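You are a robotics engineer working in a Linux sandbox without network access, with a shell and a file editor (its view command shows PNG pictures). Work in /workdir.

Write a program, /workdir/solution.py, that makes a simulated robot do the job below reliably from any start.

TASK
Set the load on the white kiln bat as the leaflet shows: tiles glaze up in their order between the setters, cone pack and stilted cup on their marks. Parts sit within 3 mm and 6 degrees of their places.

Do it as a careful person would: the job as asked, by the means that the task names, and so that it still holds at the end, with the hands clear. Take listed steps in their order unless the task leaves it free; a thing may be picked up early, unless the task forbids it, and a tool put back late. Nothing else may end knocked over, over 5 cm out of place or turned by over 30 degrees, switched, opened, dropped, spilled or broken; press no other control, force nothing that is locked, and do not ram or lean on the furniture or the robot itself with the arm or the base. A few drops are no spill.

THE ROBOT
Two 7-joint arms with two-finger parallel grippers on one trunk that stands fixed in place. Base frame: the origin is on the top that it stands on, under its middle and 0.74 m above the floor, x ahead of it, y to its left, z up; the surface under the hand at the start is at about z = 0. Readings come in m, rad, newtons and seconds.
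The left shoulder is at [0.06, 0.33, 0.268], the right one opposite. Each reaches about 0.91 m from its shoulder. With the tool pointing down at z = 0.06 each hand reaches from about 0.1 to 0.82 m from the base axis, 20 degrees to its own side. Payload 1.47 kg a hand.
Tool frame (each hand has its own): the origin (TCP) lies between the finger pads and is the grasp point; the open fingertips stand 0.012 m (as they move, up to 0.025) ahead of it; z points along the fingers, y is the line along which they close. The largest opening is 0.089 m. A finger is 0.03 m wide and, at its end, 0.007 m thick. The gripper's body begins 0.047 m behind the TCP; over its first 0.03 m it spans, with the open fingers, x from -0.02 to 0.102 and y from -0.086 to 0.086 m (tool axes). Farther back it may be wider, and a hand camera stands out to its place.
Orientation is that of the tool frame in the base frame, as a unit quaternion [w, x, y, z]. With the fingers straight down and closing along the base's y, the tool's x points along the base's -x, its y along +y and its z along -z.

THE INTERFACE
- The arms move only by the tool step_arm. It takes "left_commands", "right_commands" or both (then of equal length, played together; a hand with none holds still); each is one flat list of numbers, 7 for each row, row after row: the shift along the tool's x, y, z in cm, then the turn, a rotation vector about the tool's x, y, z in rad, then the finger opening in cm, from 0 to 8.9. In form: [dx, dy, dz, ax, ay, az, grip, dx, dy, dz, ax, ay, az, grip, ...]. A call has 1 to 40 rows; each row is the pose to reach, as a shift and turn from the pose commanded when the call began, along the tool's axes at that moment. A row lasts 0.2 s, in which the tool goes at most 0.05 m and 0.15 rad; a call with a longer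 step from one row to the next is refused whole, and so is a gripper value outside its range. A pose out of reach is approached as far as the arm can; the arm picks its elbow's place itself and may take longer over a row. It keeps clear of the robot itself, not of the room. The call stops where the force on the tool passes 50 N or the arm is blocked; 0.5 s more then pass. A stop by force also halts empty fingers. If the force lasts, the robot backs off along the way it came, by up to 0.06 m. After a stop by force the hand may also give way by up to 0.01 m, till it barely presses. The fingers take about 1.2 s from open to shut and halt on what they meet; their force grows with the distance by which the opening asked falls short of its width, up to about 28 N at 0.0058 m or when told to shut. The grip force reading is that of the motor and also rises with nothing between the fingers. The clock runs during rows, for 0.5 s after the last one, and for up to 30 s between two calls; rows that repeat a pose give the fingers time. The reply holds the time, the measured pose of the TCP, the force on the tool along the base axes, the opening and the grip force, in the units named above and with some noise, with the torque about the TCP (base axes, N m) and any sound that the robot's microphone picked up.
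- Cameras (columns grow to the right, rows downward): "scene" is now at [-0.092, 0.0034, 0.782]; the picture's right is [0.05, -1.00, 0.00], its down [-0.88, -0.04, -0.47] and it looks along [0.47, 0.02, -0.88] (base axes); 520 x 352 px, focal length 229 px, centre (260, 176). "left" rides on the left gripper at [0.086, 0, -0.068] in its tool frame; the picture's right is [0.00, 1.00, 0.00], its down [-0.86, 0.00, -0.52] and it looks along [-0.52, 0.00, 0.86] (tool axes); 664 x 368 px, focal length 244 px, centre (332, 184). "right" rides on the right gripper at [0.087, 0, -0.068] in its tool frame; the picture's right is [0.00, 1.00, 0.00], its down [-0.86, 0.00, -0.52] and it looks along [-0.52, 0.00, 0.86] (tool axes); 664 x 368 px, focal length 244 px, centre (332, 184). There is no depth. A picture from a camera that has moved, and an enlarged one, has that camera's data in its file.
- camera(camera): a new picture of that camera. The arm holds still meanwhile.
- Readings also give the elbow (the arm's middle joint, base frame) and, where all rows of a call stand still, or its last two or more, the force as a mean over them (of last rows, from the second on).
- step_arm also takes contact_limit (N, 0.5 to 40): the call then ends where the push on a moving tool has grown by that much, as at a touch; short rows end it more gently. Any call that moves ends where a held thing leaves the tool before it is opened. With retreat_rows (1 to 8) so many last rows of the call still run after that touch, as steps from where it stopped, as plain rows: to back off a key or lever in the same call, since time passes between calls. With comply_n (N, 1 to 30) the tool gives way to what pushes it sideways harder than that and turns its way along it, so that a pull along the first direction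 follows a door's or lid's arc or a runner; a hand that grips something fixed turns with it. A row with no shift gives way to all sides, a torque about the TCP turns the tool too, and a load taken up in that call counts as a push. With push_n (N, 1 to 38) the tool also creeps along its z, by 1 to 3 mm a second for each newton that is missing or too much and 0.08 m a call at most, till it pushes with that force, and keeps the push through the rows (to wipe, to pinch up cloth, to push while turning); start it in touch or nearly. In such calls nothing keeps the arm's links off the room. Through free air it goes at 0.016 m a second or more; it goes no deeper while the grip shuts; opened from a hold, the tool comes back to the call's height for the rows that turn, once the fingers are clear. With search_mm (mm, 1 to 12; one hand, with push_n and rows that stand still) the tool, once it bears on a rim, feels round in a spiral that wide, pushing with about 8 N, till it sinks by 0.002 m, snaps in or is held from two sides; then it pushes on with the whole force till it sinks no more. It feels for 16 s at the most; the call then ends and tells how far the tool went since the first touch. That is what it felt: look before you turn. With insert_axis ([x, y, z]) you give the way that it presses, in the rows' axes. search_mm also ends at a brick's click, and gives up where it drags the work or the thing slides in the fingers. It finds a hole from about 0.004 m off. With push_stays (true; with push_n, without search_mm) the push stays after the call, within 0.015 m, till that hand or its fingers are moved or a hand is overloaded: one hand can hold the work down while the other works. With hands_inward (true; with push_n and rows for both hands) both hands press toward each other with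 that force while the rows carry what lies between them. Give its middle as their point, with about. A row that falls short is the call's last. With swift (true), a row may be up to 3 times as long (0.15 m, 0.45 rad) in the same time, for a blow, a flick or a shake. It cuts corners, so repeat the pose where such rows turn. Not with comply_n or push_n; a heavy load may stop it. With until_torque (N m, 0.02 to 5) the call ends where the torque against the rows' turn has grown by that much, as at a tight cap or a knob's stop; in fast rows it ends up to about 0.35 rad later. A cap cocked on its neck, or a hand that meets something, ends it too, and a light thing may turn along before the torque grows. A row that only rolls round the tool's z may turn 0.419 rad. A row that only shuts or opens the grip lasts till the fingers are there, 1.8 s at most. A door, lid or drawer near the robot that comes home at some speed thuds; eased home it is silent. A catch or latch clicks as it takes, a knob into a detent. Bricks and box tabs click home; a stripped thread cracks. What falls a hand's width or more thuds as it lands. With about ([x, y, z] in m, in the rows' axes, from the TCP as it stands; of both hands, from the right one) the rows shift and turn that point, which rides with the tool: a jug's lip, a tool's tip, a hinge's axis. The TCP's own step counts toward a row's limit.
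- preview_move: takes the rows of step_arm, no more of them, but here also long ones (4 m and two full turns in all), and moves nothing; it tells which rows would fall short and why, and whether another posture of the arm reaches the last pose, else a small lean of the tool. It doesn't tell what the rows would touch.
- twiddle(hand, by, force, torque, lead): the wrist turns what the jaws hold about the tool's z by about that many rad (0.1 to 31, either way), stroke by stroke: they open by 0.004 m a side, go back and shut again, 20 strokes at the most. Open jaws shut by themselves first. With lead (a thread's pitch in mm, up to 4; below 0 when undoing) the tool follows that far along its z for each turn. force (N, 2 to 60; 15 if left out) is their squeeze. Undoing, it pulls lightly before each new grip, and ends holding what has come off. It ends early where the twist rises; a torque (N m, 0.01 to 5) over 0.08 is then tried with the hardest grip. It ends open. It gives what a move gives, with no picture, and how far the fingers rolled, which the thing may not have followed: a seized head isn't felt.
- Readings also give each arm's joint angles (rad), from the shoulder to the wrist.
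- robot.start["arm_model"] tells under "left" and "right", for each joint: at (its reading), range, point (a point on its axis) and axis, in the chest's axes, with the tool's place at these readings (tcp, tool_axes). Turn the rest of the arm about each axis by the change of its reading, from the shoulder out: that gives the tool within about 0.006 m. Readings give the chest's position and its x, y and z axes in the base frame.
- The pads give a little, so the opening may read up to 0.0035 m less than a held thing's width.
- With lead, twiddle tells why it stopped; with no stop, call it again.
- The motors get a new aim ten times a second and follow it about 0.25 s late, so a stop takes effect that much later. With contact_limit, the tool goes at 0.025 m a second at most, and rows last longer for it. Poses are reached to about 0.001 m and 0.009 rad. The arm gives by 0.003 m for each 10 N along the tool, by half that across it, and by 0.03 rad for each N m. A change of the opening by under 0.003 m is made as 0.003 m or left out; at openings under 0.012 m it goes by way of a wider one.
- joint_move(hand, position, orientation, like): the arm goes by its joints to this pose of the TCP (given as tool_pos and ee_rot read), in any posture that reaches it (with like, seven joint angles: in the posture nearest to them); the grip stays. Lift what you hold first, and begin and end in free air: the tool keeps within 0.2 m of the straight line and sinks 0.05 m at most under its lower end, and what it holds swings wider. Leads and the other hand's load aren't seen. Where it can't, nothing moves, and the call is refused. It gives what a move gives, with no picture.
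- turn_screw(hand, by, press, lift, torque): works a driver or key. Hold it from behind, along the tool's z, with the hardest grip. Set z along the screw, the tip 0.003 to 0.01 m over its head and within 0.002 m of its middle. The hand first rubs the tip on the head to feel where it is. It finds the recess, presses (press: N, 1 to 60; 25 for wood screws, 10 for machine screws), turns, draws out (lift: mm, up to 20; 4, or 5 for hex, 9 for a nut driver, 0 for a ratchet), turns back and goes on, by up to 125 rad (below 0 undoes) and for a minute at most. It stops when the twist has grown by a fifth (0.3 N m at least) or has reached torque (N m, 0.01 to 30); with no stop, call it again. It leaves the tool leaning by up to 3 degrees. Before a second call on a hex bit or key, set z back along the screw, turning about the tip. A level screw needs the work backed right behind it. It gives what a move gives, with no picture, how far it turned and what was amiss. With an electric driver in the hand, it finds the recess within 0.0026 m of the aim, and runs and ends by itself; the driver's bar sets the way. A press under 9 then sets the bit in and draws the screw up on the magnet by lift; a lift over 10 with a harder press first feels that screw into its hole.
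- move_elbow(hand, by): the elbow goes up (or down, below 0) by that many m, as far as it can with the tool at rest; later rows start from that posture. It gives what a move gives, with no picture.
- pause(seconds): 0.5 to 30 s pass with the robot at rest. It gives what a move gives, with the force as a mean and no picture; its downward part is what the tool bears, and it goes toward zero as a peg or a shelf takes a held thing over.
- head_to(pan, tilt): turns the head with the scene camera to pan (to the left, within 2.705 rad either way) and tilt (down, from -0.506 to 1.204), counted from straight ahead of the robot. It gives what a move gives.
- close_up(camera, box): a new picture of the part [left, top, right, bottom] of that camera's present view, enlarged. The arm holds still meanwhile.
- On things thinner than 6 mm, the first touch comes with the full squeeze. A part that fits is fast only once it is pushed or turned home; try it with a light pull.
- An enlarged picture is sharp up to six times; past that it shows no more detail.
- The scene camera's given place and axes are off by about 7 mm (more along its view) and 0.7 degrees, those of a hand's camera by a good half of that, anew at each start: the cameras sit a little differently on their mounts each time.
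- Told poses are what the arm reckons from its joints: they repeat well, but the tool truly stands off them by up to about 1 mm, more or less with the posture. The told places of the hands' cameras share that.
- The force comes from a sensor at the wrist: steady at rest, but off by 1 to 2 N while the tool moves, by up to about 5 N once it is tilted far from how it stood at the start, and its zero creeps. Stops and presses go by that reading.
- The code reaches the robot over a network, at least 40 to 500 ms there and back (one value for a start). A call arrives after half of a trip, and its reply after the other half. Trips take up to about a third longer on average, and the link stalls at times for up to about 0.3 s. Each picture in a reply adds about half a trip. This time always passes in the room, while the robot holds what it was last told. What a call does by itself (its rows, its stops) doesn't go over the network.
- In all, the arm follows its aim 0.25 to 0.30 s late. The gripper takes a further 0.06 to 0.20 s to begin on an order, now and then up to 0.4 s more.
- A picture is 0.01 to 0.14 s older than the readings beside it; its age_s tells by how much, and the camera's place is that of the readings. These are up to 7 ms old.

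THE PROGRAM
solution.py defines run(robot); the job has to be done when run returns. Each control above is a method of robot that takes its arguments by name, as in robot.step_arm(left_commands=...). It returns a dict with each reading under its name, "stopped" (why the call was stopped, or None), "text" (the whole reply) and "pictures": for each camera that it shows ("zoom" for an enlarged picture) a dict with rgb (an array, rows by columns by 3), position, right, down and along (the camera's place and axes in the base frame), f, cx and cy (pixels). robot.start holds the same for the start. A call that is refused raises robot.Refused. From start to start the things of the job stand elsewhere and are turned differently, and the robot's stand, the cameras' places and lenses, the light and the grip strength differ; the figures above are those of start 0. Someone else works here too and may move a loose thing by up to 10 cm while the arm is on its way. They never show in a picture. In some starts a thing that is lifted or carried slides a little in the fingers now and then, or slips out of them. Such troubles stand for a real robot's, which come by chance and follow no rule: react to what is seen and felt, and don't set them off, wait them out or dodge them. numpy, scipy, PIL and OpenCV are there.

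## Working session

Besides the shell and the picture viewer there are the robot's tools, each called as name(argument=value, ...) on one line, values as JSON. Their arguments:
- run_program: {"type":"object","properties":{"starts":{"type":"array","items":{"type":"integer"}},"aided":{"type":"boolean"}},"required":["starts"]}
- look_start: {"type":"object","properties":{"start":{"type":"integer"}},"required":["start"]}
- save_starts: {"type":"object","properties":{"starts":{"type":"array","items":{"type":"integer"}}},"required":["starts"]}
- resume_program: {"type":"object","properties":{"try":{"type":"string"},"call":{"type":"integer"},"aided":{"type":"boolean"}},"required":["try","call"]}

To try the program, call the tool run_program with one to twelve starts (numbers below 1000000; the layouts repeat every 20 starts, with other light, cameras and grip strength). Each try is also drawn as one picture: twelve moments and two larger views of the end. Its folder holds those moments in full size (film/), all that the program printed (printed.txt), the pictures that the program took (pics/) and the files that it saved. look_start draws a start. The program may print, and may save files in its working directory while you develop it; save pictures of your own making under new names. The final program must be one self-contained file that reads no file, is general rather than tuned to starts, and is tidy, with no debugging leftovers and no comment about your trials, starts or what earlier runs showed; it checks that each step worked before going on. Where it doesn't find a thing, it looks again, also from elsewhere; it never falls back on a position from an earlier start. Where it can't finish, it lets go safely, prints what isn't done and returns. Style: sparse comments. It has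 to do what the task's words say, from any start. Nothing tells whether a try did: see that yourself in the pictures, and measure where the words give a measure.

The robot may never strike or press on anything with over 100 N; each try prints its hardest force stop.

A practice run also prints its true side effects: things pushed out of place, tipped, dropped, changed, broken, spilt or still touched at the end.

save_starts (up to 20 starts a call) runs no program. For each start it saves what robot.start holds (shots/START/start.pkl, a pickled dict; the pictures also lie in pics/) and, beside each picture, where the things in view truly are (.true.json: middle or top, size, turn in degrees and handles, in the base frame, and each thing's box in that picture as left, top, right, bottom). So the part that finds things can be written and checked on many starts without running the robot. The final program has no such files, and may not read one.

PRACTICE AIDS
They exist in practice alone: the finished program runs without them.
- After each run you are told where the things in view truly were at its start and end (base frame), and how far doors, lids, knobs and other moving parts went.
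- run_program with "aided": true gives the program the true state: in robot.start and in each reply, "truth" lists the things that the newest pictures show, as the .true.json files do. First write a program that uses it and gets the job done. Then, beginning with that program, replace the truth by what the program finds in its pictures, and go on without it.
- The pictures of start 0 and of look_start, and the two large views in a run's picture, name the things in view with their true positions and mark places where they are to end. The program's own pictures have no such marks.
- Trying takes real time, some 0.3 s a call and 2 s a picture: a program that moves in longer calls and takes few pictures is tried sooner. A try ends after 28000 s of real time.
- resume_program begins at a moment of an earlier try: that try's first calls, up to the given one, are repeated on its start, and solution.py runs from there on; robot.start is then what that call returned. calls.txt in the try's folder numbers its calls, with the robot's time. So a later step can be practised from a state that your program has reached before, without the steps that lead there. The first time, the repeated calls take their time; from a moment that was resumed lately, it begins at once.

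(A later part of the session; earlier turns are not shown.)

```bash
    job = Job(robot)
    try:
        job.do()
        print('The load is set.')
    except Stuck as trouble:
        undone = ', '.join(step.part.name for step in job.steps if not step.done)
        print(f'Stopped: {trouble}. Not done: {undone or ("the last check" if job.steps else "the whole load")}.')
    try:
        job.persist('hands', lambda: (job.load and job.recover()) or job.clear_hands())
    except Stuck as trouble:
        print(f'Stopped: {trouble}.')
E
sed -i 's/^def calibrate(shots):/def camera_seat(shots):/' dev/p4_arm.py
python3 - <<'E'
p='/workdir/dev/x_log.py'; s=open(p).read()
s=s.replace("grip=getattr(s,'grip',None)","grip=s.load and s.load.grip")
old=s[s.index("_trace('regauge'"):s.index("_run=run")]
new='''_trace('regauge',lambda s,a,r,p:_qs(p)+' free'+_v(inv(s.load.arm.pose@inv(p['grip']))@[r for r in _REC[p['n']:] if r[0]=='fit'][0][-1][0]@s.load.bias)+' used'+_v(p['grip']@inv(s.load.grip))+_show(s.load.pose)+_tr(s.load.thing),False)
_trace('approach'); _trace('detour'); _trace('recover'); _trace('lower',enter=False); _trace('attempt'); _trace('review')
_trace('pick',lambda s,a,r,p:_qs(p)+' grip'+_v(a[1].grasp@inv(s.load.grip))+' bias'+_v(s.load.bias),False)
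_trace('inspect',lambda s,a,r,p:' '.join('SEAT '+t.part.name+_show(t.thing.seat)+' err %.1fmm %.1fdeg'%tuple(np.divide(t.error(t.thing.seat),(MM,DEG))) for t in a[1]),False)
'''
s=s.replace(old,new)
s=s.replace("            tx=r.get('text','')\n","            tx=r.get('text','')\n            if n=='preview_move' and 'short' in tx: _say('PREVIEW',tx[:230])\n            if n=='move_elbow': _say('ELBOW',np.round(r[k['hand']+'_joint angles'],1).tolist(),r['stopped'])\n")
s=s.replace("            r=f(**k); _ST['t']","            try: r=f(**k)\n            except s.Refused as e: _say('REFUSED',n,str(e)[:200]); _ST['call']-=0; raise\n            _ST['t']")
s=s.replace("_REC.append(('truth',_ST['call'],r['truth']))","_REC.append(('truth',_ST['call'],r['truth'])); _moves(r['truth'])")
s=s.replace("class _Robot:","""_KN={}
def _moves(truth):
    job=_ST['job']
    for t in truth:
        if not any(w in t['name'] for w in ('bat','tile','cone','stilt','cup','leaflet','board')) or 'centre' not in t: continue
        c=np.array(t['centre']); old=_KN.setdefault(t['name'],[])
        if any(norm(c-o)<.004 for o in old): continue
        held=job and job.load and norm(job.load.pose[:3,3]-c)<.04
        if old and not held and (len(old)>=3 or 'setter' not in t['name']) and c[2]<.2: _say('NEWPOS',t['name'],np.round(c*1e3).astype(int).tolist(),t.get('yaw'),'tilt',t.get('tilt'))
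        old.append(c)
class _Robot:""")
open(p,'w').write(s)
E
./build.sh && sed -n 1,5p dev/t9.py >/dev/null && python3 - <<'E'
s=open('/workdir/dev/t9.py').read()
s=s[:s.index('for s in (18,7,4)')]+s[s.index('# planner'):]
s=s.replace("st.done=True; ","")
open('/workdir/dev/t9.py','w').write(s)
E
time python3 dev/t9.py
```

```text
1532 solution.py
0 blu:r1@180 set:r2@180 yel:l1@0 set:l2@0 gre:l1@0 set:l1@0 pin:l1@0 con:l1@0 sti:r3@-120 cup:r1@30 1.5
1 blu:r1@180 set:r1@180 yel:r1@180 set:l1@0 gre:l1@0 set:l1@0 pin:l1@0 con:l1@0 sti:r3@-120 cup:r1@30 1.4
2 blu:l1@0 set:l1@0 yel:l1@0 set:l1@0 gre:l1@0 set:r1@180 pin:l1@0 con:l1@0 sti:l3@60 cup:r1@30 1.4
3 blu:r1@180 set:l1@0 yel:r1@180 set:l2@0 gre:l1@0 set:r1@180 pin:l1@0 con:l2@0 sti:r3@-120 cup:r1@30 1.6
4 blu:r1@180 set:l1@0 yel:r1@180 set:l1@0 gre:l1@0 set:l3@0 pin:l1@0 con:l4@0 sti:r3@-120 cup:r1@30 1.7
5 blu:l1@0 set:l1@0 yel:l1@0 set:l1@0 gre:l1@0 set:r1@180 pin:l1@0 con:l1@0 sti:r3@-120 cup:l1@-45 1.7
6 blu:r1@180 set:r2@180 yel:r1@180 set:l1@0 gre:l1@0 set:r1@180 pin:l1@0 con:l2@0 sti:r3@-120 cup:r1@30 1.6
7 blu:r1@180 set:r2@180 yel:r1@180 set:l1@0 gre:l1@0 set:l1@0 pin:l1@0 con:l1@0 sti:r3@-120 cup:r1@30 1.5
8 blu:r1@180 set:l1@0 yel:l1@0 set:l2@0 gre:l1@0 set:r1@180 pin:l1@0 con:l2@0 sti:r3@-120 cup:r1@30 1.4
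9 blu:r1@180 set:r2@180 yel:r1@180 set:l1@0 gre:l1@0 set:l1@0 pin:l1@0 con:l1@0 sti:r3@-120 cup:r1@30 1.7
10 blu:r1@180 set:l1@0 yel:r1@180 set:l1@0 gre:l1@0 set:r2@180 pin:r1@180 con:r2@0 sti:r3@60 cup:r1@30 1.6
11 blu:r1@180 set:r1@180 yel:r1@180 set:l1@0 gre:l1@0 set:l1@0 pin:l1@0 con:l1@0 sti:r3@-120 cup:r1@30 1.5
12 blu:r1@180 set:r1@180 yel:r1@180 set:l1@0 gre:l1@0 set:l2@0 pin:r1@180 con:r2@0 sti:r3@-120 cup:r1@30 1.6
13 blu:l1@0 set:l1@0 yel:l1@0 set:l2@180 gre:l1@0 set:r1@180 pin:l1@0 con:l1@0 sti:r3@-120 cup:r1@30 1.5
14 blu:r1@0 set:r1@0 yel:l1@180 set:l2@180 gre:l1@180 set:l1@180 pin:l1@180 con:r3@0 sti:l3@-120 cup:r1@0 1.4
15 blu:r1@180 set:r2@180 yel:r1@180 set:l1@0 gre:l1@0 set:l1@0 pin:l1@0 con:l1@0 sti:r3@-120 cup:r1@30 1.3
16 blu:r1@180 set:r1@180 yel:r1@180 set:l1@0 gre:l1@0 set:r1@180 pin:l1@0 con:l2@0 sti:r3@-120 cup:r1@30 1.5
17 blu:r1@180 set:r1@180 yel:r1@180 set:l2@0 gre:l1@0 set:l1@0 pin:l1@0 DETOUR cone pack(229.0,-225.0,12.0) yaw 0.0 tilt 0.0 con:l2@0 sti:r3@-120 cup:r1@30 5.5
18 blu:r1@180 set:r5L@180 yel:r1@180 set:l2@0 gre:l1@0 set:r1@180 pin:r1@180 con:l1@0 sti:r3@-120 cup:l1@-45 1.3
19 blu:r1@180 set:r2@180 yel:r1@180 set:l1@0 gre:l1@0 set:r1@180 pin:l1@0 con:r3@0 sti:r3@-120 cup:r1@30 1.4
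real	0m35.184s
user	0m34.583s
sys	0m0.239s
```

run_program(starts=[7,1,11,18,4,9], aided=true)

```text
start 7: the program ran to its end; ended at 365 s after 209 calls; force stops 0; side effects: none; picture: runs/010_start7/film.png
truly, at the start (base frame, m): test kiln bat middle [0.234, 0.031, 0.022], turned -89.0 degrees; blue unfired tile middle [0.377, -0.085, 0.026], turned -89.0 degrees; tile setter middle [0.198, 0.282, 0.035], turned 82.0 degrees; yellow unfired tile middle [0.375, -0.005, 0.026], turned -89.0 degrees; tile setter middle [0.342, 0.284, 0.035], turned -95.0 degrees; green unfired tile middle [0.371, 0.155, 0.026], turned -89.0 degrees; tile setter middle [0.224, -0.209, 0.035], turned -84.0 degrees; pink unfired tile middle [0.373, 0.075, 0.026], turned -89.0 degrees; witness cone pack middle [0.389, -0.17, 0.041], turned -89.0 degrees; three point stilt middle [0.321, -0.172, 0.02], turned -89.0 degrees; teal unfired cup middle [0.368, -0.256, 0.036], turned -89.0 degrees; kiln load leaflet middle [0.569, -0.022, 0.133], turned -91.0 degrees; kiln load ware board middle [0.286, 0.032, 0.01], turned -89.0 degrees; teal t-shirt middle [0.268, -0.465, 0.035], its own corners (two of the hem, then the upper outer ends) [[0.188, -0.459, 0.002], [0.267, -0.439, 0.001], [0.286, -0.563, 0.001], [0.208, -0.392, 0.003]], the middle of its top edge [0.361, -0.517, 0.002], 18% lying open
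truly, at the end (base frame, m): test kiln bat middle [0.234, 0.031, 0.022], turned -89.0 degrees; blue unfired tile middle [0.234, 0.086, 0.034], turned -89.0 degrees; tile setter middle [0.233, 0.085, 0.045], turned 91.0 degrees; yellow unfired tile middle [0.233, 0.086, 0.07], turned -89.0 degrees; tile setter middle [0.233, 0.086, 0.081], turned -88.0 degrees; green unfired tile middle [0.233, 0.087, 0.106], turned -88.0 degrees; tile setter middle [0.233, 0.085, 0.117], turned -88.0 degrees; pink unfired tile middle [0.233, 0.086, 0.142], turned -88.0 degrees; witness cone pack middle [0.273, -0.037, 0.057], turned -88.0 degrees; three point stilt middle [0.217, -0.038, 0.036], turned -88.0 degrees; teal unfired cup middle [0.213, -0.037, 0.067], turned -87.0 degrees; blue towel middle [0.327, 0.491, 0.019], its own corners [[0.384, 0.573, 0.001], [0.434, 0.426, 0.002], [0.338, 0.416, 0.029], [0.213, 0.531, 0.001]], 25% lying open; teal t-shirt middle [0.268, -0.465, 0.035], its own corners (two of the hem, then the upper outer ends) [[0.188, -0.459, 0.002], [0.267, -0.439, 0.001], [0.286, -0.563, 0.001], [0.208, -0.392, 0.003]], the middle of its top edge [0.361, -0.517, 0.002], 18% lying open; folded teal t-shirt middle [0.105, -0.718, 0.031], turned -89.0 degrees; folded teal t-shirt middle [0.113, -0.713, 0.01], turned -91.0 degrees
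The load is set.
calls 209 sim 364s real 162s

start 1: the program ran to its end; ended at 367 s after 205 calls; force stops 0; side effects: none; picture: runs/010_start1/film.png
truly, at the start (base frame, m): test kiln bat middle [0.249, 0.021, 0.022], turned -84.0 degrees; blue unfired tile middle [0.401, -0.083, 0.026], turned -84.0 degrees; tile setter middle [0.208, 0.258, 0.035], turned -80.0 degrees; yellow unfired tile middle [0.393, -0.004, 0.026], turned -84.0 degrees; tile setter middle [0.336, 0.282, 0.035], turned -90.0 degrees; green unfired tile middle [0.376, 0.155, 0.026], turned -84.0 degrees; tile setter middle [0.259, -0.219, 0.035], turned -79.0 degrees; pink unfired tile middle [0.384, 0.076, 0.026], turned -84.0 degrees; witness cone pack middle [0.421, -0.167, 0.041], turned -84.0 degrees; three point stilt middle [0.352, -0.174, 0.02], turned -84.0 degrees; teal unfired cup middle [0.407, -0.254, 0.036], turned -84.0 degrees; kiln load leaflet middle [0.59, 0.046, 0.133], turned -91.0 degrees; kiln load ware board middle [0.301, 0.027, 0.01], turned -84.0 degrees; teal t-shirt middle [0.268, -0.465, 0.035], its own corners (two of the hem, then the upper outer ends) [[0.188, -0.459, 0.002], [0.267, -0.439, 0.001], [0.286, -0.563, 0.001], [0.208, -0.391, 0.003]], the middle of its top edge [0.361, -0.517, 0.002], 18% lying open
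truly, at the end (base frame, m): test kiln bat middle [0.249, 0.021, 0.022], turned -84.0 degrees; blue unfired tile middle [0.243, 0.075, 0.034], turned -84.0 degrees; tile setter middle [0.243, 0.076, 0.045], turned -84.0 degrees; yellow unfired tile middle [0.243, 0.075, 0.07], turned -84.0 degrees; tile setter middle [0.243, 0.076, 0.081], turned -83.0 degrees; green unfired tile middle [0.244, 0.075, 0.106], turned -83.0 degrees; tile setter middle [0.243, 0.075, 0.117], turned -84.0 degrees; pink unfired tile middle [0.243, 0.076, 0.142], turned -84.0 degrees; witness cone pack middle [0.293, -0.044, 0.057], turned -83.0 degrees; three point stilt middle [0.237, -0.048, 0.036], turned -84.0 degrees; teal unfired cup middle [0.234, -0.05, 0.067], turned -90.0 degrees; blue towel middle [0.327, 0.491, 0.019], its own corners [[0.384, 0.573, 0.001], [0.434, 0.426, 0.002], [0.338, 0.416, 0.029], [0.213, 0.531, 0.001]], 25% lying open; teal t-shirt middle [0.268, -0.465, 0.035], its own corners (two of the hem, then the upper outer ends) [[0.188, -0.459, 0.002], [0.267, -0.439, 0.001], [0.286, -0.563, 0.001], [0.208, -0.391, 0.003]], the middle of its top edge [0.361, -0.517, 0.002], 18% lying open; folded teal t-shirt middle [0.105, -0.718, 0.031], turned -89.0 degrees; folded teal t-shirt middle [0.114, -0.713, 0.01], turned -91.0 degrees
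The load is set.
calls 205 sim 367s real 166s

start 11: the program ran to its end; ended at 456 s after 205 calls; force stops 0; side effects: none; picture: runs/010_start11/film.png
truly, at the start (base frame, m): test kiln bat middle [0.242, 0.018, 0.022], turned -89.0 degrees; blue unfired tile middle [0.384, -0.1, 0.026], turned -89.0 degrees; tile setter middle [0.222, 0.258, 0.035], turned -85.0 degrees; yellow unfired tile middle [0.383, -0.02, 0.026], turned -89.0 degrees; tile setter middle [0.351, 0.27, 0.035], turned -95.0 degrees; green unfired tile middle [0.38, 0.14, 0.026], turned -89.0 degrees; tile setter middle [0.23, -0.222, 0.035], turned -84.0 degrees; pink unfired tile middle [0.381, 0.06, 0.026], turned -89.0 degrees; witness cone pack middle [0.396, -0.184, 0.041], turned -89.0 degrees; three point stilt middle [0.327, -0.186, 0.02], turned -89.0 degrees; teal unfired cup middle [0.374, -0.27, 0.036], turned -89.0 degrees; kiln load leaflet middle [0.561, 0.059, 0.133], turned -89.0 degrees; kiln load ware board middle [0.294, 0.019, 0.01], turned -89.0 degrees; teal t-shirt middle [0.268, -0.465, 0.035], its own corners (two of the hem, then the upper outer ends) [[0.188, -0.459, 0.002], [0.267, -0.439, 0.001], [0.286, -0.563, 0.001], [0.208, -0.391, 0.003]], the middle of its top edge [0.361, -0.517, 0.002], 18% lying open; blue towel middle [0.327, 0.491, 0.019], its own corners [[0.384, 0.573, 0.001], [0.434, 0.426, 0.002], [0.338, 0.416, 0.029], [0.213, 0.531, 0.001]], 25% lying open
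truly, at the end (base frame, m): test kiln bat middle [0.242, 0.018, 0.022], turned -89.0 degrees; blue unfired tile middle [0.241, 0.073, 0.034], turned -89.0 degrees; tile setter middle [0.241, 0.073, 0.045], turned -89.0 degrees; yellow unfired tile middle [0.241, 0.073, 0.07], turned -89.0 degrees; tile setter middle [0.242, 0.072, 0.081], turned -89.0 degrees; green unfired tile middle [0.241, 0.073, 0.106], turned -89.0 degrees; tile setter middle [0.242, 0.072, 0.117], turned -89.0 degrees; pink unfired tile middle [0.242, 0.073, 0.142], turned -89.0 degrees; witness cone pack middle [0.279, -0.05, 0.057], turned -89.0 degrees; three point stilt middle [0.223, -0.05, 0.036], turned -89.0 degrees; teal unfired cup middle [0.219, -0.052, 0.067], turned -89.0 degrees; blue towel middle [0.327, 0.491, 0.019], its own corners [[0.384, 0.573, 0.001], [0.434, 0.426, 0.002], [0.338, 0.416, 0.029], [0.213, 0.531, 0.001]], 25% lying open; teal t-shirt middle [0.268, -0.465, 0.035], its own corners (two of the hem, then the upper outer ends) [[0.188, -0.459, 0.002], [0.267, -0.439, 0.001], [0.286, -0.563, 0.001], [0.208, -0.391, 0.003]], the middle of its top edge [0.361, -0.517, 0.002], 18% lying open; folded teal t-shirt middle [0.105, -0.718, 0.031], turned -89.0 degrees; folded teal t-shirt middle [0.114, -0.713, 0.01], turned -91.0 degrees
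The load is set.
calls 205 sim 456s real 187s

start 18: the program ran to its end; ended at 486 s after 248 calls; force stops 0; side effects: none; picture: runs/010_start18/film.png
truly, at the start (base frame, m): test kiln bat middle [0.233, 0.12, 0.022], turned -88.0 degrees; blue unfired tile middle [0.377, 0.005, 0.026], turned -88.0 degrees; tile setter middle [0.208, 0.359, 0.035], turned -84.0 degrees; yellow unfired tile middle [0.374, 0.085, 0.026], turned -88.0 degrees; tile setter middle [0.338, 0.414, 0.035], turned 27.0 degrees; green unfired tile middle [0.368, 0.245, 0.026], turned -88.0 degrees; tile setter middle [0.225, -0.121, 0.035], turned -83.0 degrees; pink unfired tile middle [0.371, 0.165, 0.026], turned -88.0 degrees; witness cone pack middle [0.39, -0.08, 0.041], turned -88.0 degrees; three point stilt middle [0.321, -0.082, 0.02], turned -88.0 degrees; teal unfired cup middle [0.382, -0.166, 0.036], turned -82.0 degrees; kiln load leaflet middle [0.576, 0.212, 0.133], turned -88.0 degrees; blue towel middle [0.327, 0.591, 0.019], its own corners [[0.384, 0.673, 0.001], [0.434, 0.526, 0.002], [0.338, 0.516, 0.029], [0.213, 0.631, 0.001]], 25% lying open; kiln load ware board middle [0.285, 0.122, 0.01], turned -88.0 degrees
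truly, at the end (base frame, m): test kiln bat middle [0.233, 0.12, 0.022], turned -88.0 degrees; blue unfired tile middle [0.231, 0.174, 0.034], turned -88.0 degrees; tile setter middle [0.231, 0.174, 0.045], turned 92.0 degrees; yellow unfired tile middle [0.23, 0.174, 0.07], turned -88.0 degrees; tile setter middle [0.23, 0.174, 0.081], turned -88.0 degrees; green unfired tile middle [0.231, 0.175, 0.106], turned -88.0 degrees; tile setter middle [0.23, 0.175, 0.117], turned -88.0 degrees; pink unfired tile middle [0.23, 0.175, 0.142], turned -88.0 degrees; witness cone pack middle [0.271, 0.053, 0.057], turned -87.0 degrees; three point stilt middle [0.215, 0.051, 0.036], turned -88.0 degrees; teal unfired cup middle [0.211, 0.05, 0.067], turned -94.0 degrees; blue towel middle [0.327, 0.591, 0.019], its own corners [[0.384, 0.673, 0.001], [0.434, 0.526, 0.002], [0.338, 0.516, 0.029], [0.213, 0.631, 0.001]], 25% lying open; teal t-shirt middle [0.268, -0.365, 0.035], its own corners (two of the hem, then the upper outer ends) [[0.188, -0.359, 0.002], [0.267, -0.339, 0.001], [0.286, -0.463, 0.001], [0.208, -0.292, 0.003]], the middle of its top edge [0.361, -0.417, 0.002], 18% lying open; folded teal t-shirt middle [0.105, -0.618, 0.031], turned -89.0 degrees; folded teal t-shirt middle [0.113, -0.613, 0.01], turned -91.0 degrees
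setter: it slipped out of the fingers
The load is set.
calls 248 sim 486s real 207s

start 4: the program ran to its end; ended at 509 s after 294 calls; force stops 0; side effects: none; picture: runs/010_start4/film.png
truly, at the start (base frame, m): test kiln bat middle [0.298, -0.025, 0.022], turned -90.0 degrees; blue unfired tile middle [0.438, -0.145, 0.026], turned -90.0 degrees; tile setter middle [0.282, 0.215, 0.035], turned -86.0 degrees; yellow unfired tile middle [0.438, -0.065, 0.026], turned -90.0 degrees; tile setter middle [0.412, 0.225, 0.035], turned -96.0 degrees; green unfired tile middle [0.438, 0.095, 0.026], turned -90.0 degrees; tile setter middle [0.269, -0.258, 0.035], turned -27.0 degrees; pink unfired tile middle [0.438, 0.015, 0.026], turned -90.0 degrees; witness cone pack middle [0.466, -0.222, 0.041], turned -173.0 degrees; three point stilt middle [0.379, -0.23, 0.02], turned -90.0 degrees; teal unfired cup middle [0.425, -0.315, 0.036], turned -90.0 degrees; kiln load leaflet middle [0.627, -0.096, 0.133], turned -86.0 degrees; kiln load ware board middle [0.35, -0.025, 0.01], turned -90.0 degrees; teal t-shirt middle [0.318, -0.515, 0.035], its own corners (two of the hem, then the upper outer ends) [[0.238, -0.509, 0.002], [0.317, -0.489, 0.001], [0.336, -0.613, 0.001], [0.258, -0.441, 0.003]], the middle of its top edge [0.411, -0.567, 0.002], 18% lying open; blue towel middle [0.377, 0.441, 0.019], its own corners [[0.434, 0.523, 0.001], [0.484, 0.376, 0.002], [0.388, 0.366, 0.029], [0.263, 0.481, 0.001]], 25% lying open
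truly, at the end (base frame, m): test kiln bat middle [0.298, -0.025, 0.022], turned -90.0 degrees; blue unfired tile middle [0.298, 0.03, 0.034], turned -90.0 degrees; tile setter middle [0.299, 0.03, 0.045], turned -90.0 degrees; yellow unfired tile middle [0.298, 0.03, 0.07], turned -89.0 degrees; tile setter middle [0.299, 0.029, 0.081], turned -90.0 degrees; green unfired tile middle [0.299, 0.031, 0.106], turned -90.0 degrees; tile setter middle [0.299, 0.03, 0.117], turned -90.0 degrees; pink unfired tile middle [0.298, 0.031, 0.142], turned -90.0 degrees; witness cone pack middle [0.335, -0.094, 0.057], turned -89.0 degrees; three point stilt middle [0.278, -0.093, 0.036], turned -91.0 degrees; teal unfired cup middle [0.273, -0.093, 0.067], turned -75.0 degrees; teal t-shirt middle [0.318, -0.515, 0.035], its own corners (two of the hem, then the upper outer ends) [[0.238, -0.509, 0.002], [0.317, -0.489, 0.001], [0.336, -0.613, 0.001], [0.258, -0.441, 0.003]], the middle of its top edge [0.411, -0.567, 0.002], 18% lying open; blue towel middle [0.377, 0.441, 0.019], its own corners [[0.434, 0.523, 0.001], [0.484, 0.376, 0.002], [0.388, 0.366, 0.029], [0.263, 0.481, 0.001]], 25% lying open; folded teal t-shirt middle [0.155, -0.768, 0.031], turned -89.0 degrees; folded teal t-shirt middle [0.164, -0.763, 0.01], turned -91.0 degrees
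stilt: the stilt sits 2.4 mm and 0.0 degrees off
stilt: the stilt sits 1.7 mm and 5.1 degrees off
The load is set.
calls 294 sim 509s real 246s

start 9: the program ran to its end; ended at 436 s after 226 calls; force stops 0; side effects: none; picture: runs/010_start9/film.png
truly, at the start (base frame, m): test kiln bat middle [0.258, 0.031, 0.022], turned -88.0 degrees; blue unfired tile middle [0.403, -0.083, 0.026], turned -88.0 degrees; tile setter middle [0.224, 0.236, 0.035], turned 27.0 degrees; yellow unfired tile middle [0.4, -0.003, 0.026], turned -88.0 degrees; tile setter middle [0.363, 0.285, 0.035], turned -94.0 degrees; green unfired tile middle [0.394, 0.156, 0.026], turned -88.0 degrees; tile setter middle [0.251, -0.209, 0.035], turned -83.0 degrees; pink unfired tile middle [0.397, 0.076, 0.026], turned -88.0 degrees; witness cone pack middle [0.416, -0.168, 0.041], turned -88.0 degrees; three point stilt middle [0.347, -0.17, 0.02], turned -88.0 degrees; teal unfired cup middle [0.388, -0.264, 0.036], turned 152.0 degrees; kiln load ware board middle [0.31, 0.033, 0.01], turned -88.0 degrees; kiln load leaflet middle [0.581, -0.04, 0.133], turned -93.0 degrees; teal t-shirt middle [0.268, -0.465, 0.035], its own corners (two of the hem, then the upper outer ends) [[0.188, -0.459, 0.002], [0.267, -0.439, 0.001], [0.286, -0.563, 0.001], [0.208, -0.392, 0.003]], the middle of its top edge [0.361, -0.517, 0.002], 18% lying open
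truly, at the end (base frame, m): test kiln bat middle [0.258, 0.031, 0.022], turned -88.0 degrees; blue unfired tile middle [0.256, 0.086, 0.034], turned -88.0 degrees; tile setter middle [0.257, 0.086, 0.045], turned 92.0 degrees; yellow unfired tile middle [0.257, 0.085, 0.07], turned -88.0 degrees; tile setter middle [0.257, 0.085, 0.081], turned -88.0 degrees; green unfired tile middle [0.257, 0.086, 0.106], turned -88.0 degrees; tile setter middle [0.257, 0.086, 0.117], turned -88.0 degrees; pink unfired tile middle [0.257, 0.086, 0.142], turned -88.0 degrees; witness cone pack middle [0.297, -0.035, 0.057], turned -88.0 degrees; three point stilt middle [0.241, -0.038, 0.036], turned -88.0 degrees; teal unfired cup middle [0.238, -0.038, 0.067], turned 134.0 degrees; blue towel middle [0.327, 0.491, 0.019], its own corners [[0.384, 0.573, 0.001], [0.434, 0.426, 0.002], [0.338, 0.416, 0.029], [0.213, 0.531, 0.001]], 25% lying open; teal t-shirt middle [0.268, -0.465, 0.035], its own corners (two of the hem, then the upper outer ends) [[0.188, -0.459, 0.002], [0.267, -0.439, 0.001], [0.286, -0.563, 0.001], [0.208, -0.392, 0.003]], the middle of its top edge [0.361, -0.517, 0.002], 18% lying open; folded teal t-shirt middle [0.105, -0.718, 0.031], turned -89.0 degrees; folded teal t-shirt middle [0.113, -0.713, 0.01], turned -91.0 degrees
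cup: the cup sits 2.2 mm and 0.0 degrees off
The load is set.
calls 226 sim 436s real 191s
```

```bash
cd /workdir && ls runs/010_start4; for s in 7 1 11 18 4 9; do echo "== $s"; grep -E "NEWPOS|PREVIEW|ELBOW|REFUSED|SOUND|\] +! attempt|< lower False|< refresh|detour" runs/010_start$s/log.txt | cut -c1-210; done
```

```text
calls.txt
film
film.png
log.txt
pics
printed.txt
rec.pkl
solution.py
== 7
[ 39   96.8]   NEWPOS blue unfired tile [234, 86, 69] -89.0 tilt 0
[ 46  105.1]     < refresh  yellow tile(375.1,-4.8,20.0 y91.5 t0.0)+6 
[ 48  105.1]     PREVIEW right hand would fall short: row 13, 14, 15, 16, 17, 18, 19, 20, 21 (row 13: the arm would meet the robot's body; short by 0.013 m and 0.0 rad; another posture of the arm reaches the la
[ 57  121.6]   NEWPOS tile setter [233, 86, 79] 91.0 tilt 0
[ 74  146.0]   NEWPOS yellow unfired tile [233, 85, 105] -89.0 tilt 0
[ 92  180.2]   NEWPOS tile setter [235, 85, 117] -88.0 tilt 0
[109  204.8]   NEWPOS green unfired tile [233, 87, 141] -88.0 tilt 0
[126  232.0]   NEWPOS tile setter [233, 85, 152] -88.0 tilt 0
[143  257.3]   NEWPOS pink unfired tile [234, 87, 177] -88.0 tilt 0
[159  279.0]     NEWPOS witness cone pack [391, -170, 61] -88.0 tilt 0
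[160  283.0]   NEWPOS witness cone pack [273, -36, 93] -88.0 tilt 0
[177  309.2]   NEWPOS three point stilt [216, -37, 71] -88.0 tilt 0
[194  340.2]     NEWPOS teal unfired cup [368, -256, 56] -89.0 tilt 0
[195  345.8]   NEWPOS teal unfired cup [210, -39, 103] -87.0 tilt 0
== 1
[ 36   91.3]   NEWPOS blue unfired tile [243, 75, 69] -84.0 tilt 0
[ 53  116.8]   NEWPOS tile setter [244, 76, 79] -84.0 tilt 0
[ 70  142.5]   NEWPOS yellow unfired tile [243, 75, 105] -84.0 tilt 0
[ 88  177.6]   NEWPOS tile setter [247, 73, 117] -83.0 tilt 0
[105  202.0]   NEWPOS green unfired tile [244, 76, 140] -84.0 tilt 0
[122  230.2]   NEWPOS tile setter [243, 76, 151] -83.0 tilt 0
[139  256.3]   NEWPOS pink unfired tile [243, 76, 174] -84.0 tilt 1
[155  278.1]     NEWPOS witness cone pack [422, -166, 61] -84.0 tilt 0
[156  282.2]   NEWPOS witness cone pack [293, -43, 92] -83.0 tilt 0
[173  310.0]   NEWPOS three point stilt [237, -48, 70] -84.0 tilt 0
[190  341.6]     NEWPOS teal unfired cup [407, -254, 56] -84.0 tilt 1
[191  347.3]   NEWPOS teal unfired cup [234, -48, 102] -93.0 tilt 0
== 11
[ 36  106.1]   NEWPOS blue unfired tile [241, 72, 69] -89.0 tilt 0
[ 53  139.8]   NEWPOS tile setter [241, 72, 79] -89.0 tilt 0
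[ 70  172.2]   NEWPOS yellow unfired tile [241, 73, 106] -89.0 tilt 0
[ 88  215.0]   NEWPOS tile setter [241, 72, 117] -89.0 tilt 0
[105  247.0]   NEWPOS green unfired tile [240, 73, 141] -89.0 tilt 0
[122  282.6]   NEWPOS tile setter [240, 72, 151] -89.0 tilt 0
[139  316.3]   NEWPOS pink unfired tile [241, 73, 177] -89.0 tilt 0
[155  345.7]     NEWPOS witness cone pack [396, -184, 61] -89.0 tilt 0
[156  350.2]   NEWPOS witness cone pack [278, -50, 92] -89.0 tilt 0
[173  385.2]   NEWPOS three point stilt [223, -50, 70] -89.0 tilt 0
[190  423.9]     NEWPOS teal unfired cup [375, -269, 56] -89.0 tilt 0
[191  429.5]   NEWPOS teal unfired cup [221, -51, 100] -88.0 tilt 0
== 18
[ 48  135.6]   NEWPOS blue unfired tile [231, 174, 70] -88.0 tilt 0
[ 57  144.5]     PREVIEW right hand would fall short: row 6, 7, 8, 9, 10, 11, 12, 13, 14, 15, 16, 17, 18, 19, 20, 21, 22, 23, 24 (row 6: the arm would meet the other arm; short by 0.013 m and 0.017 rad; another
[ 58  144.5]     PREVIEW right hand would fall short: row 7, 8, 9, 10, 11, 12, 13, 14, 15, 16, 17, 18, 19, 20, 21, 22, 23 (row 7: the arm would meet the other arm; short by 0.017 m and 0.035 rad; another postur
[ 59  144.5]     PREVIEW right hand would fall short: row 11, 12, 13, 14, 15, 16, 17, 18, 19, 20, 21, 22 (row 11: the arm would meet the robot's body; short by 0.004 m and 0.0 rad; another posture of the arm re
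[ 62  155.6]     PREVIEW left hand would fall short: row 25, 26, 27, 28, 29, 30, 31, 32, 33, 34, 35, 36, 37, 38, 39, 40 (row 25: joint 2, 4 at its end (1 is at the shoulder); short by 0.018 m and 0.227 rad; ano
[ 65  163.9]     < refresh  pink tile(370.3,165.5,20.0 y3.2 t0.0)+7 
[ 71  181.4]   NEWPOS tile setter [243, 200, 79] 117.0 tilt 0
[ 89  208.9]   NEWPOS yellow unfired tile [230, 175, 104] -88.0 tilt 0
[106  236.0]   NEWPOS tile setter [336, 347, 35] 2.0 tilt 0
[106  236.0] ! attempt Mishap('it slipped out of the fingers')
[119  264.1]   NEWPOS tile setter [229, 174, 116] -88.0 tilt 0
[136  290.3]   NEWPOS green unfired tile [231, 176, 141] -88.0 tilt 0
[154  327.0]   NEWPOS tile setter [229, 174, 149] -88.0 tilt 0
[171  354.5]   NEWPOS pink unfired tile [231, 175, 177] -88.0 tilt 0
[176  360.6]   < lower False  
[199  402.8]     NEWPOS witness cone pack [389, -79, 61] -88.0 tilt 0
[200  406.9]   NEWPOS witness cone pack [272, 53, 92] -87.0 tilt 0
[217  435.1]   NEWPOS three point stilt [215, 51, 70] -88.0 tilt 0
[233  458.8]     NEWPOS teal unfired cup [382, -167, 56] -81.0 tilt 0
[234  464.1]   NEWPOS teal unfired cup [211, 50, 102] -94.0 tilt 0
== 4
[ 36   92.3]   NEWPOS blue unfired tile [297, 30, 69] -90.0 tilt 0
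[ 53  119.9]   NEWPOS tile setter [297, 30, 79] -90.0 tilt 0
[ 60  129.2]     < refresh  yellow tile(437.6,-64.2,20.0 y90.4 t0.0)+6 
[ 70  146.6]   NEWPOS yellow unfired tile [298, 31, 104] -90.0 tilt 0
[ 77  155.7]     < refresh  pink tile(444.8,9.3,12.0 y0.1 t0.0)+9 
[ 88  182.6]   NEWPOS tile setter [300, 29, 116] -90.0 tilt 0
[ 99  196.1]     < refresh  pink tile(439.5,17.5,12.0 y-0.0 t0.0)+10 
[105  209.1]   NEWPOS green unfired tile [298, 31, 141] -90.0 tilt 0
[112  218.4]     < refresh  pink tile(443.8,18.8,12.0 y-0.0 t0.0)+5 
[122  238.3]   NEWPOS tile setter [298, 31, 151] -89.0 tilt 0
[139  266.2]   NEWPOS pink unfired tile [298, 31, 177] -90.0 tilt 0
[155  290.7]     NEWPOS witness cone pack [467, -221, 61] -172.0 tilt 0
[156  295.2]   NEWPOS witness cone pack [335, -94, 92] -90.0 tilt 0
[174  332.5]   NEWPOS three point stilt [276, -92, 71] -90.0 tilt 0
[182  342.0] ! attempt Mishap('the stilt sits 2.4 mm and 0.0 degrees off')
[197  365.8]   < lower False  
[207  378.1]   < lower False  
[217  391.4] ! attempt Mishap('the stilt sits 1.7 mm and 5.1 degrees off')
[235  418.3]   < lower False  
[242  428.1]   < lower False  
[249  437.7]   < lower False  
[256  447.7]   < lower False  
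[270  462.8]     PREVIEW right hand would fall short: row 8, 9, 10, 11, 12, 13, 14, 15, 16, 17, 18, 19, 20, 21, 22, 23, 24, 25, 26, 27, 28, 29, 30, 31, 32, 33, 34, 35, 36, 37, 38, 39, 40 (row 8: joint 2, 7 at i
[278  478.2]     NEWPOS teal unfired cup [425, -315, 56] -90.0 tilt 0
[279  483.4]   NEWPOS teal unfired cup [273, -92, 102] -75.0 tilt 0
== 9
[ 36   96.8]   NEWPOS blue unfired tile [256, 86, 69] -88.0 tilt 0
[ 53  126.1]   NEWPOS tile setter [257, 86, 80] 92.0 tilt 0
[ 60  136.1]     < refresh  yellow tile(399.3,-2.6,20.0 y92.1 t0.0)+6 
[ 70  154.2]   NEWPOS yellow unfired tile [257, 86, 105] -88.0 tilt 0
[ 88  192.1]   NEWPOS tile setter [257, 86, 118] -88.0 tilt 0
[105  221.2]   NEWPOS green unfired tile [257, 87, 136] -88.0 tilt 1
[125  254.8]   NEWPOS tile setter [256, 87, 152] -88.0 tilt 0
[142  283.8]   NEWPOS pink unfired tile [256, 86, 177] -88.0 tilt 0
[158  308.9]     NEWPOS witness cone pack [415, -168, 60] -88.0 tilt 0
[159  313.1]   NEWPOS witness cone pack [296, -36, 92] -88.0 tilt 0
[176  344.6]   NEWPOS three point stilt [241, -37, 70] -88.0 tilt 0
[193  379.3]     NEWPOS teal unfired cup [390, -263, 56] 152.0 tilt 0
[194  385.1]   NEWPOS teal unfired cup [239, -38, 102] 139.0 tilt 0
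[202  395.1] ! attempt Mishap('the cup sits 2.2 mm and 0.0 degrees off')
[211  412.8]     NEWPOS teal unfired cup [240, -37, 87] 134.0 tilt 0
```

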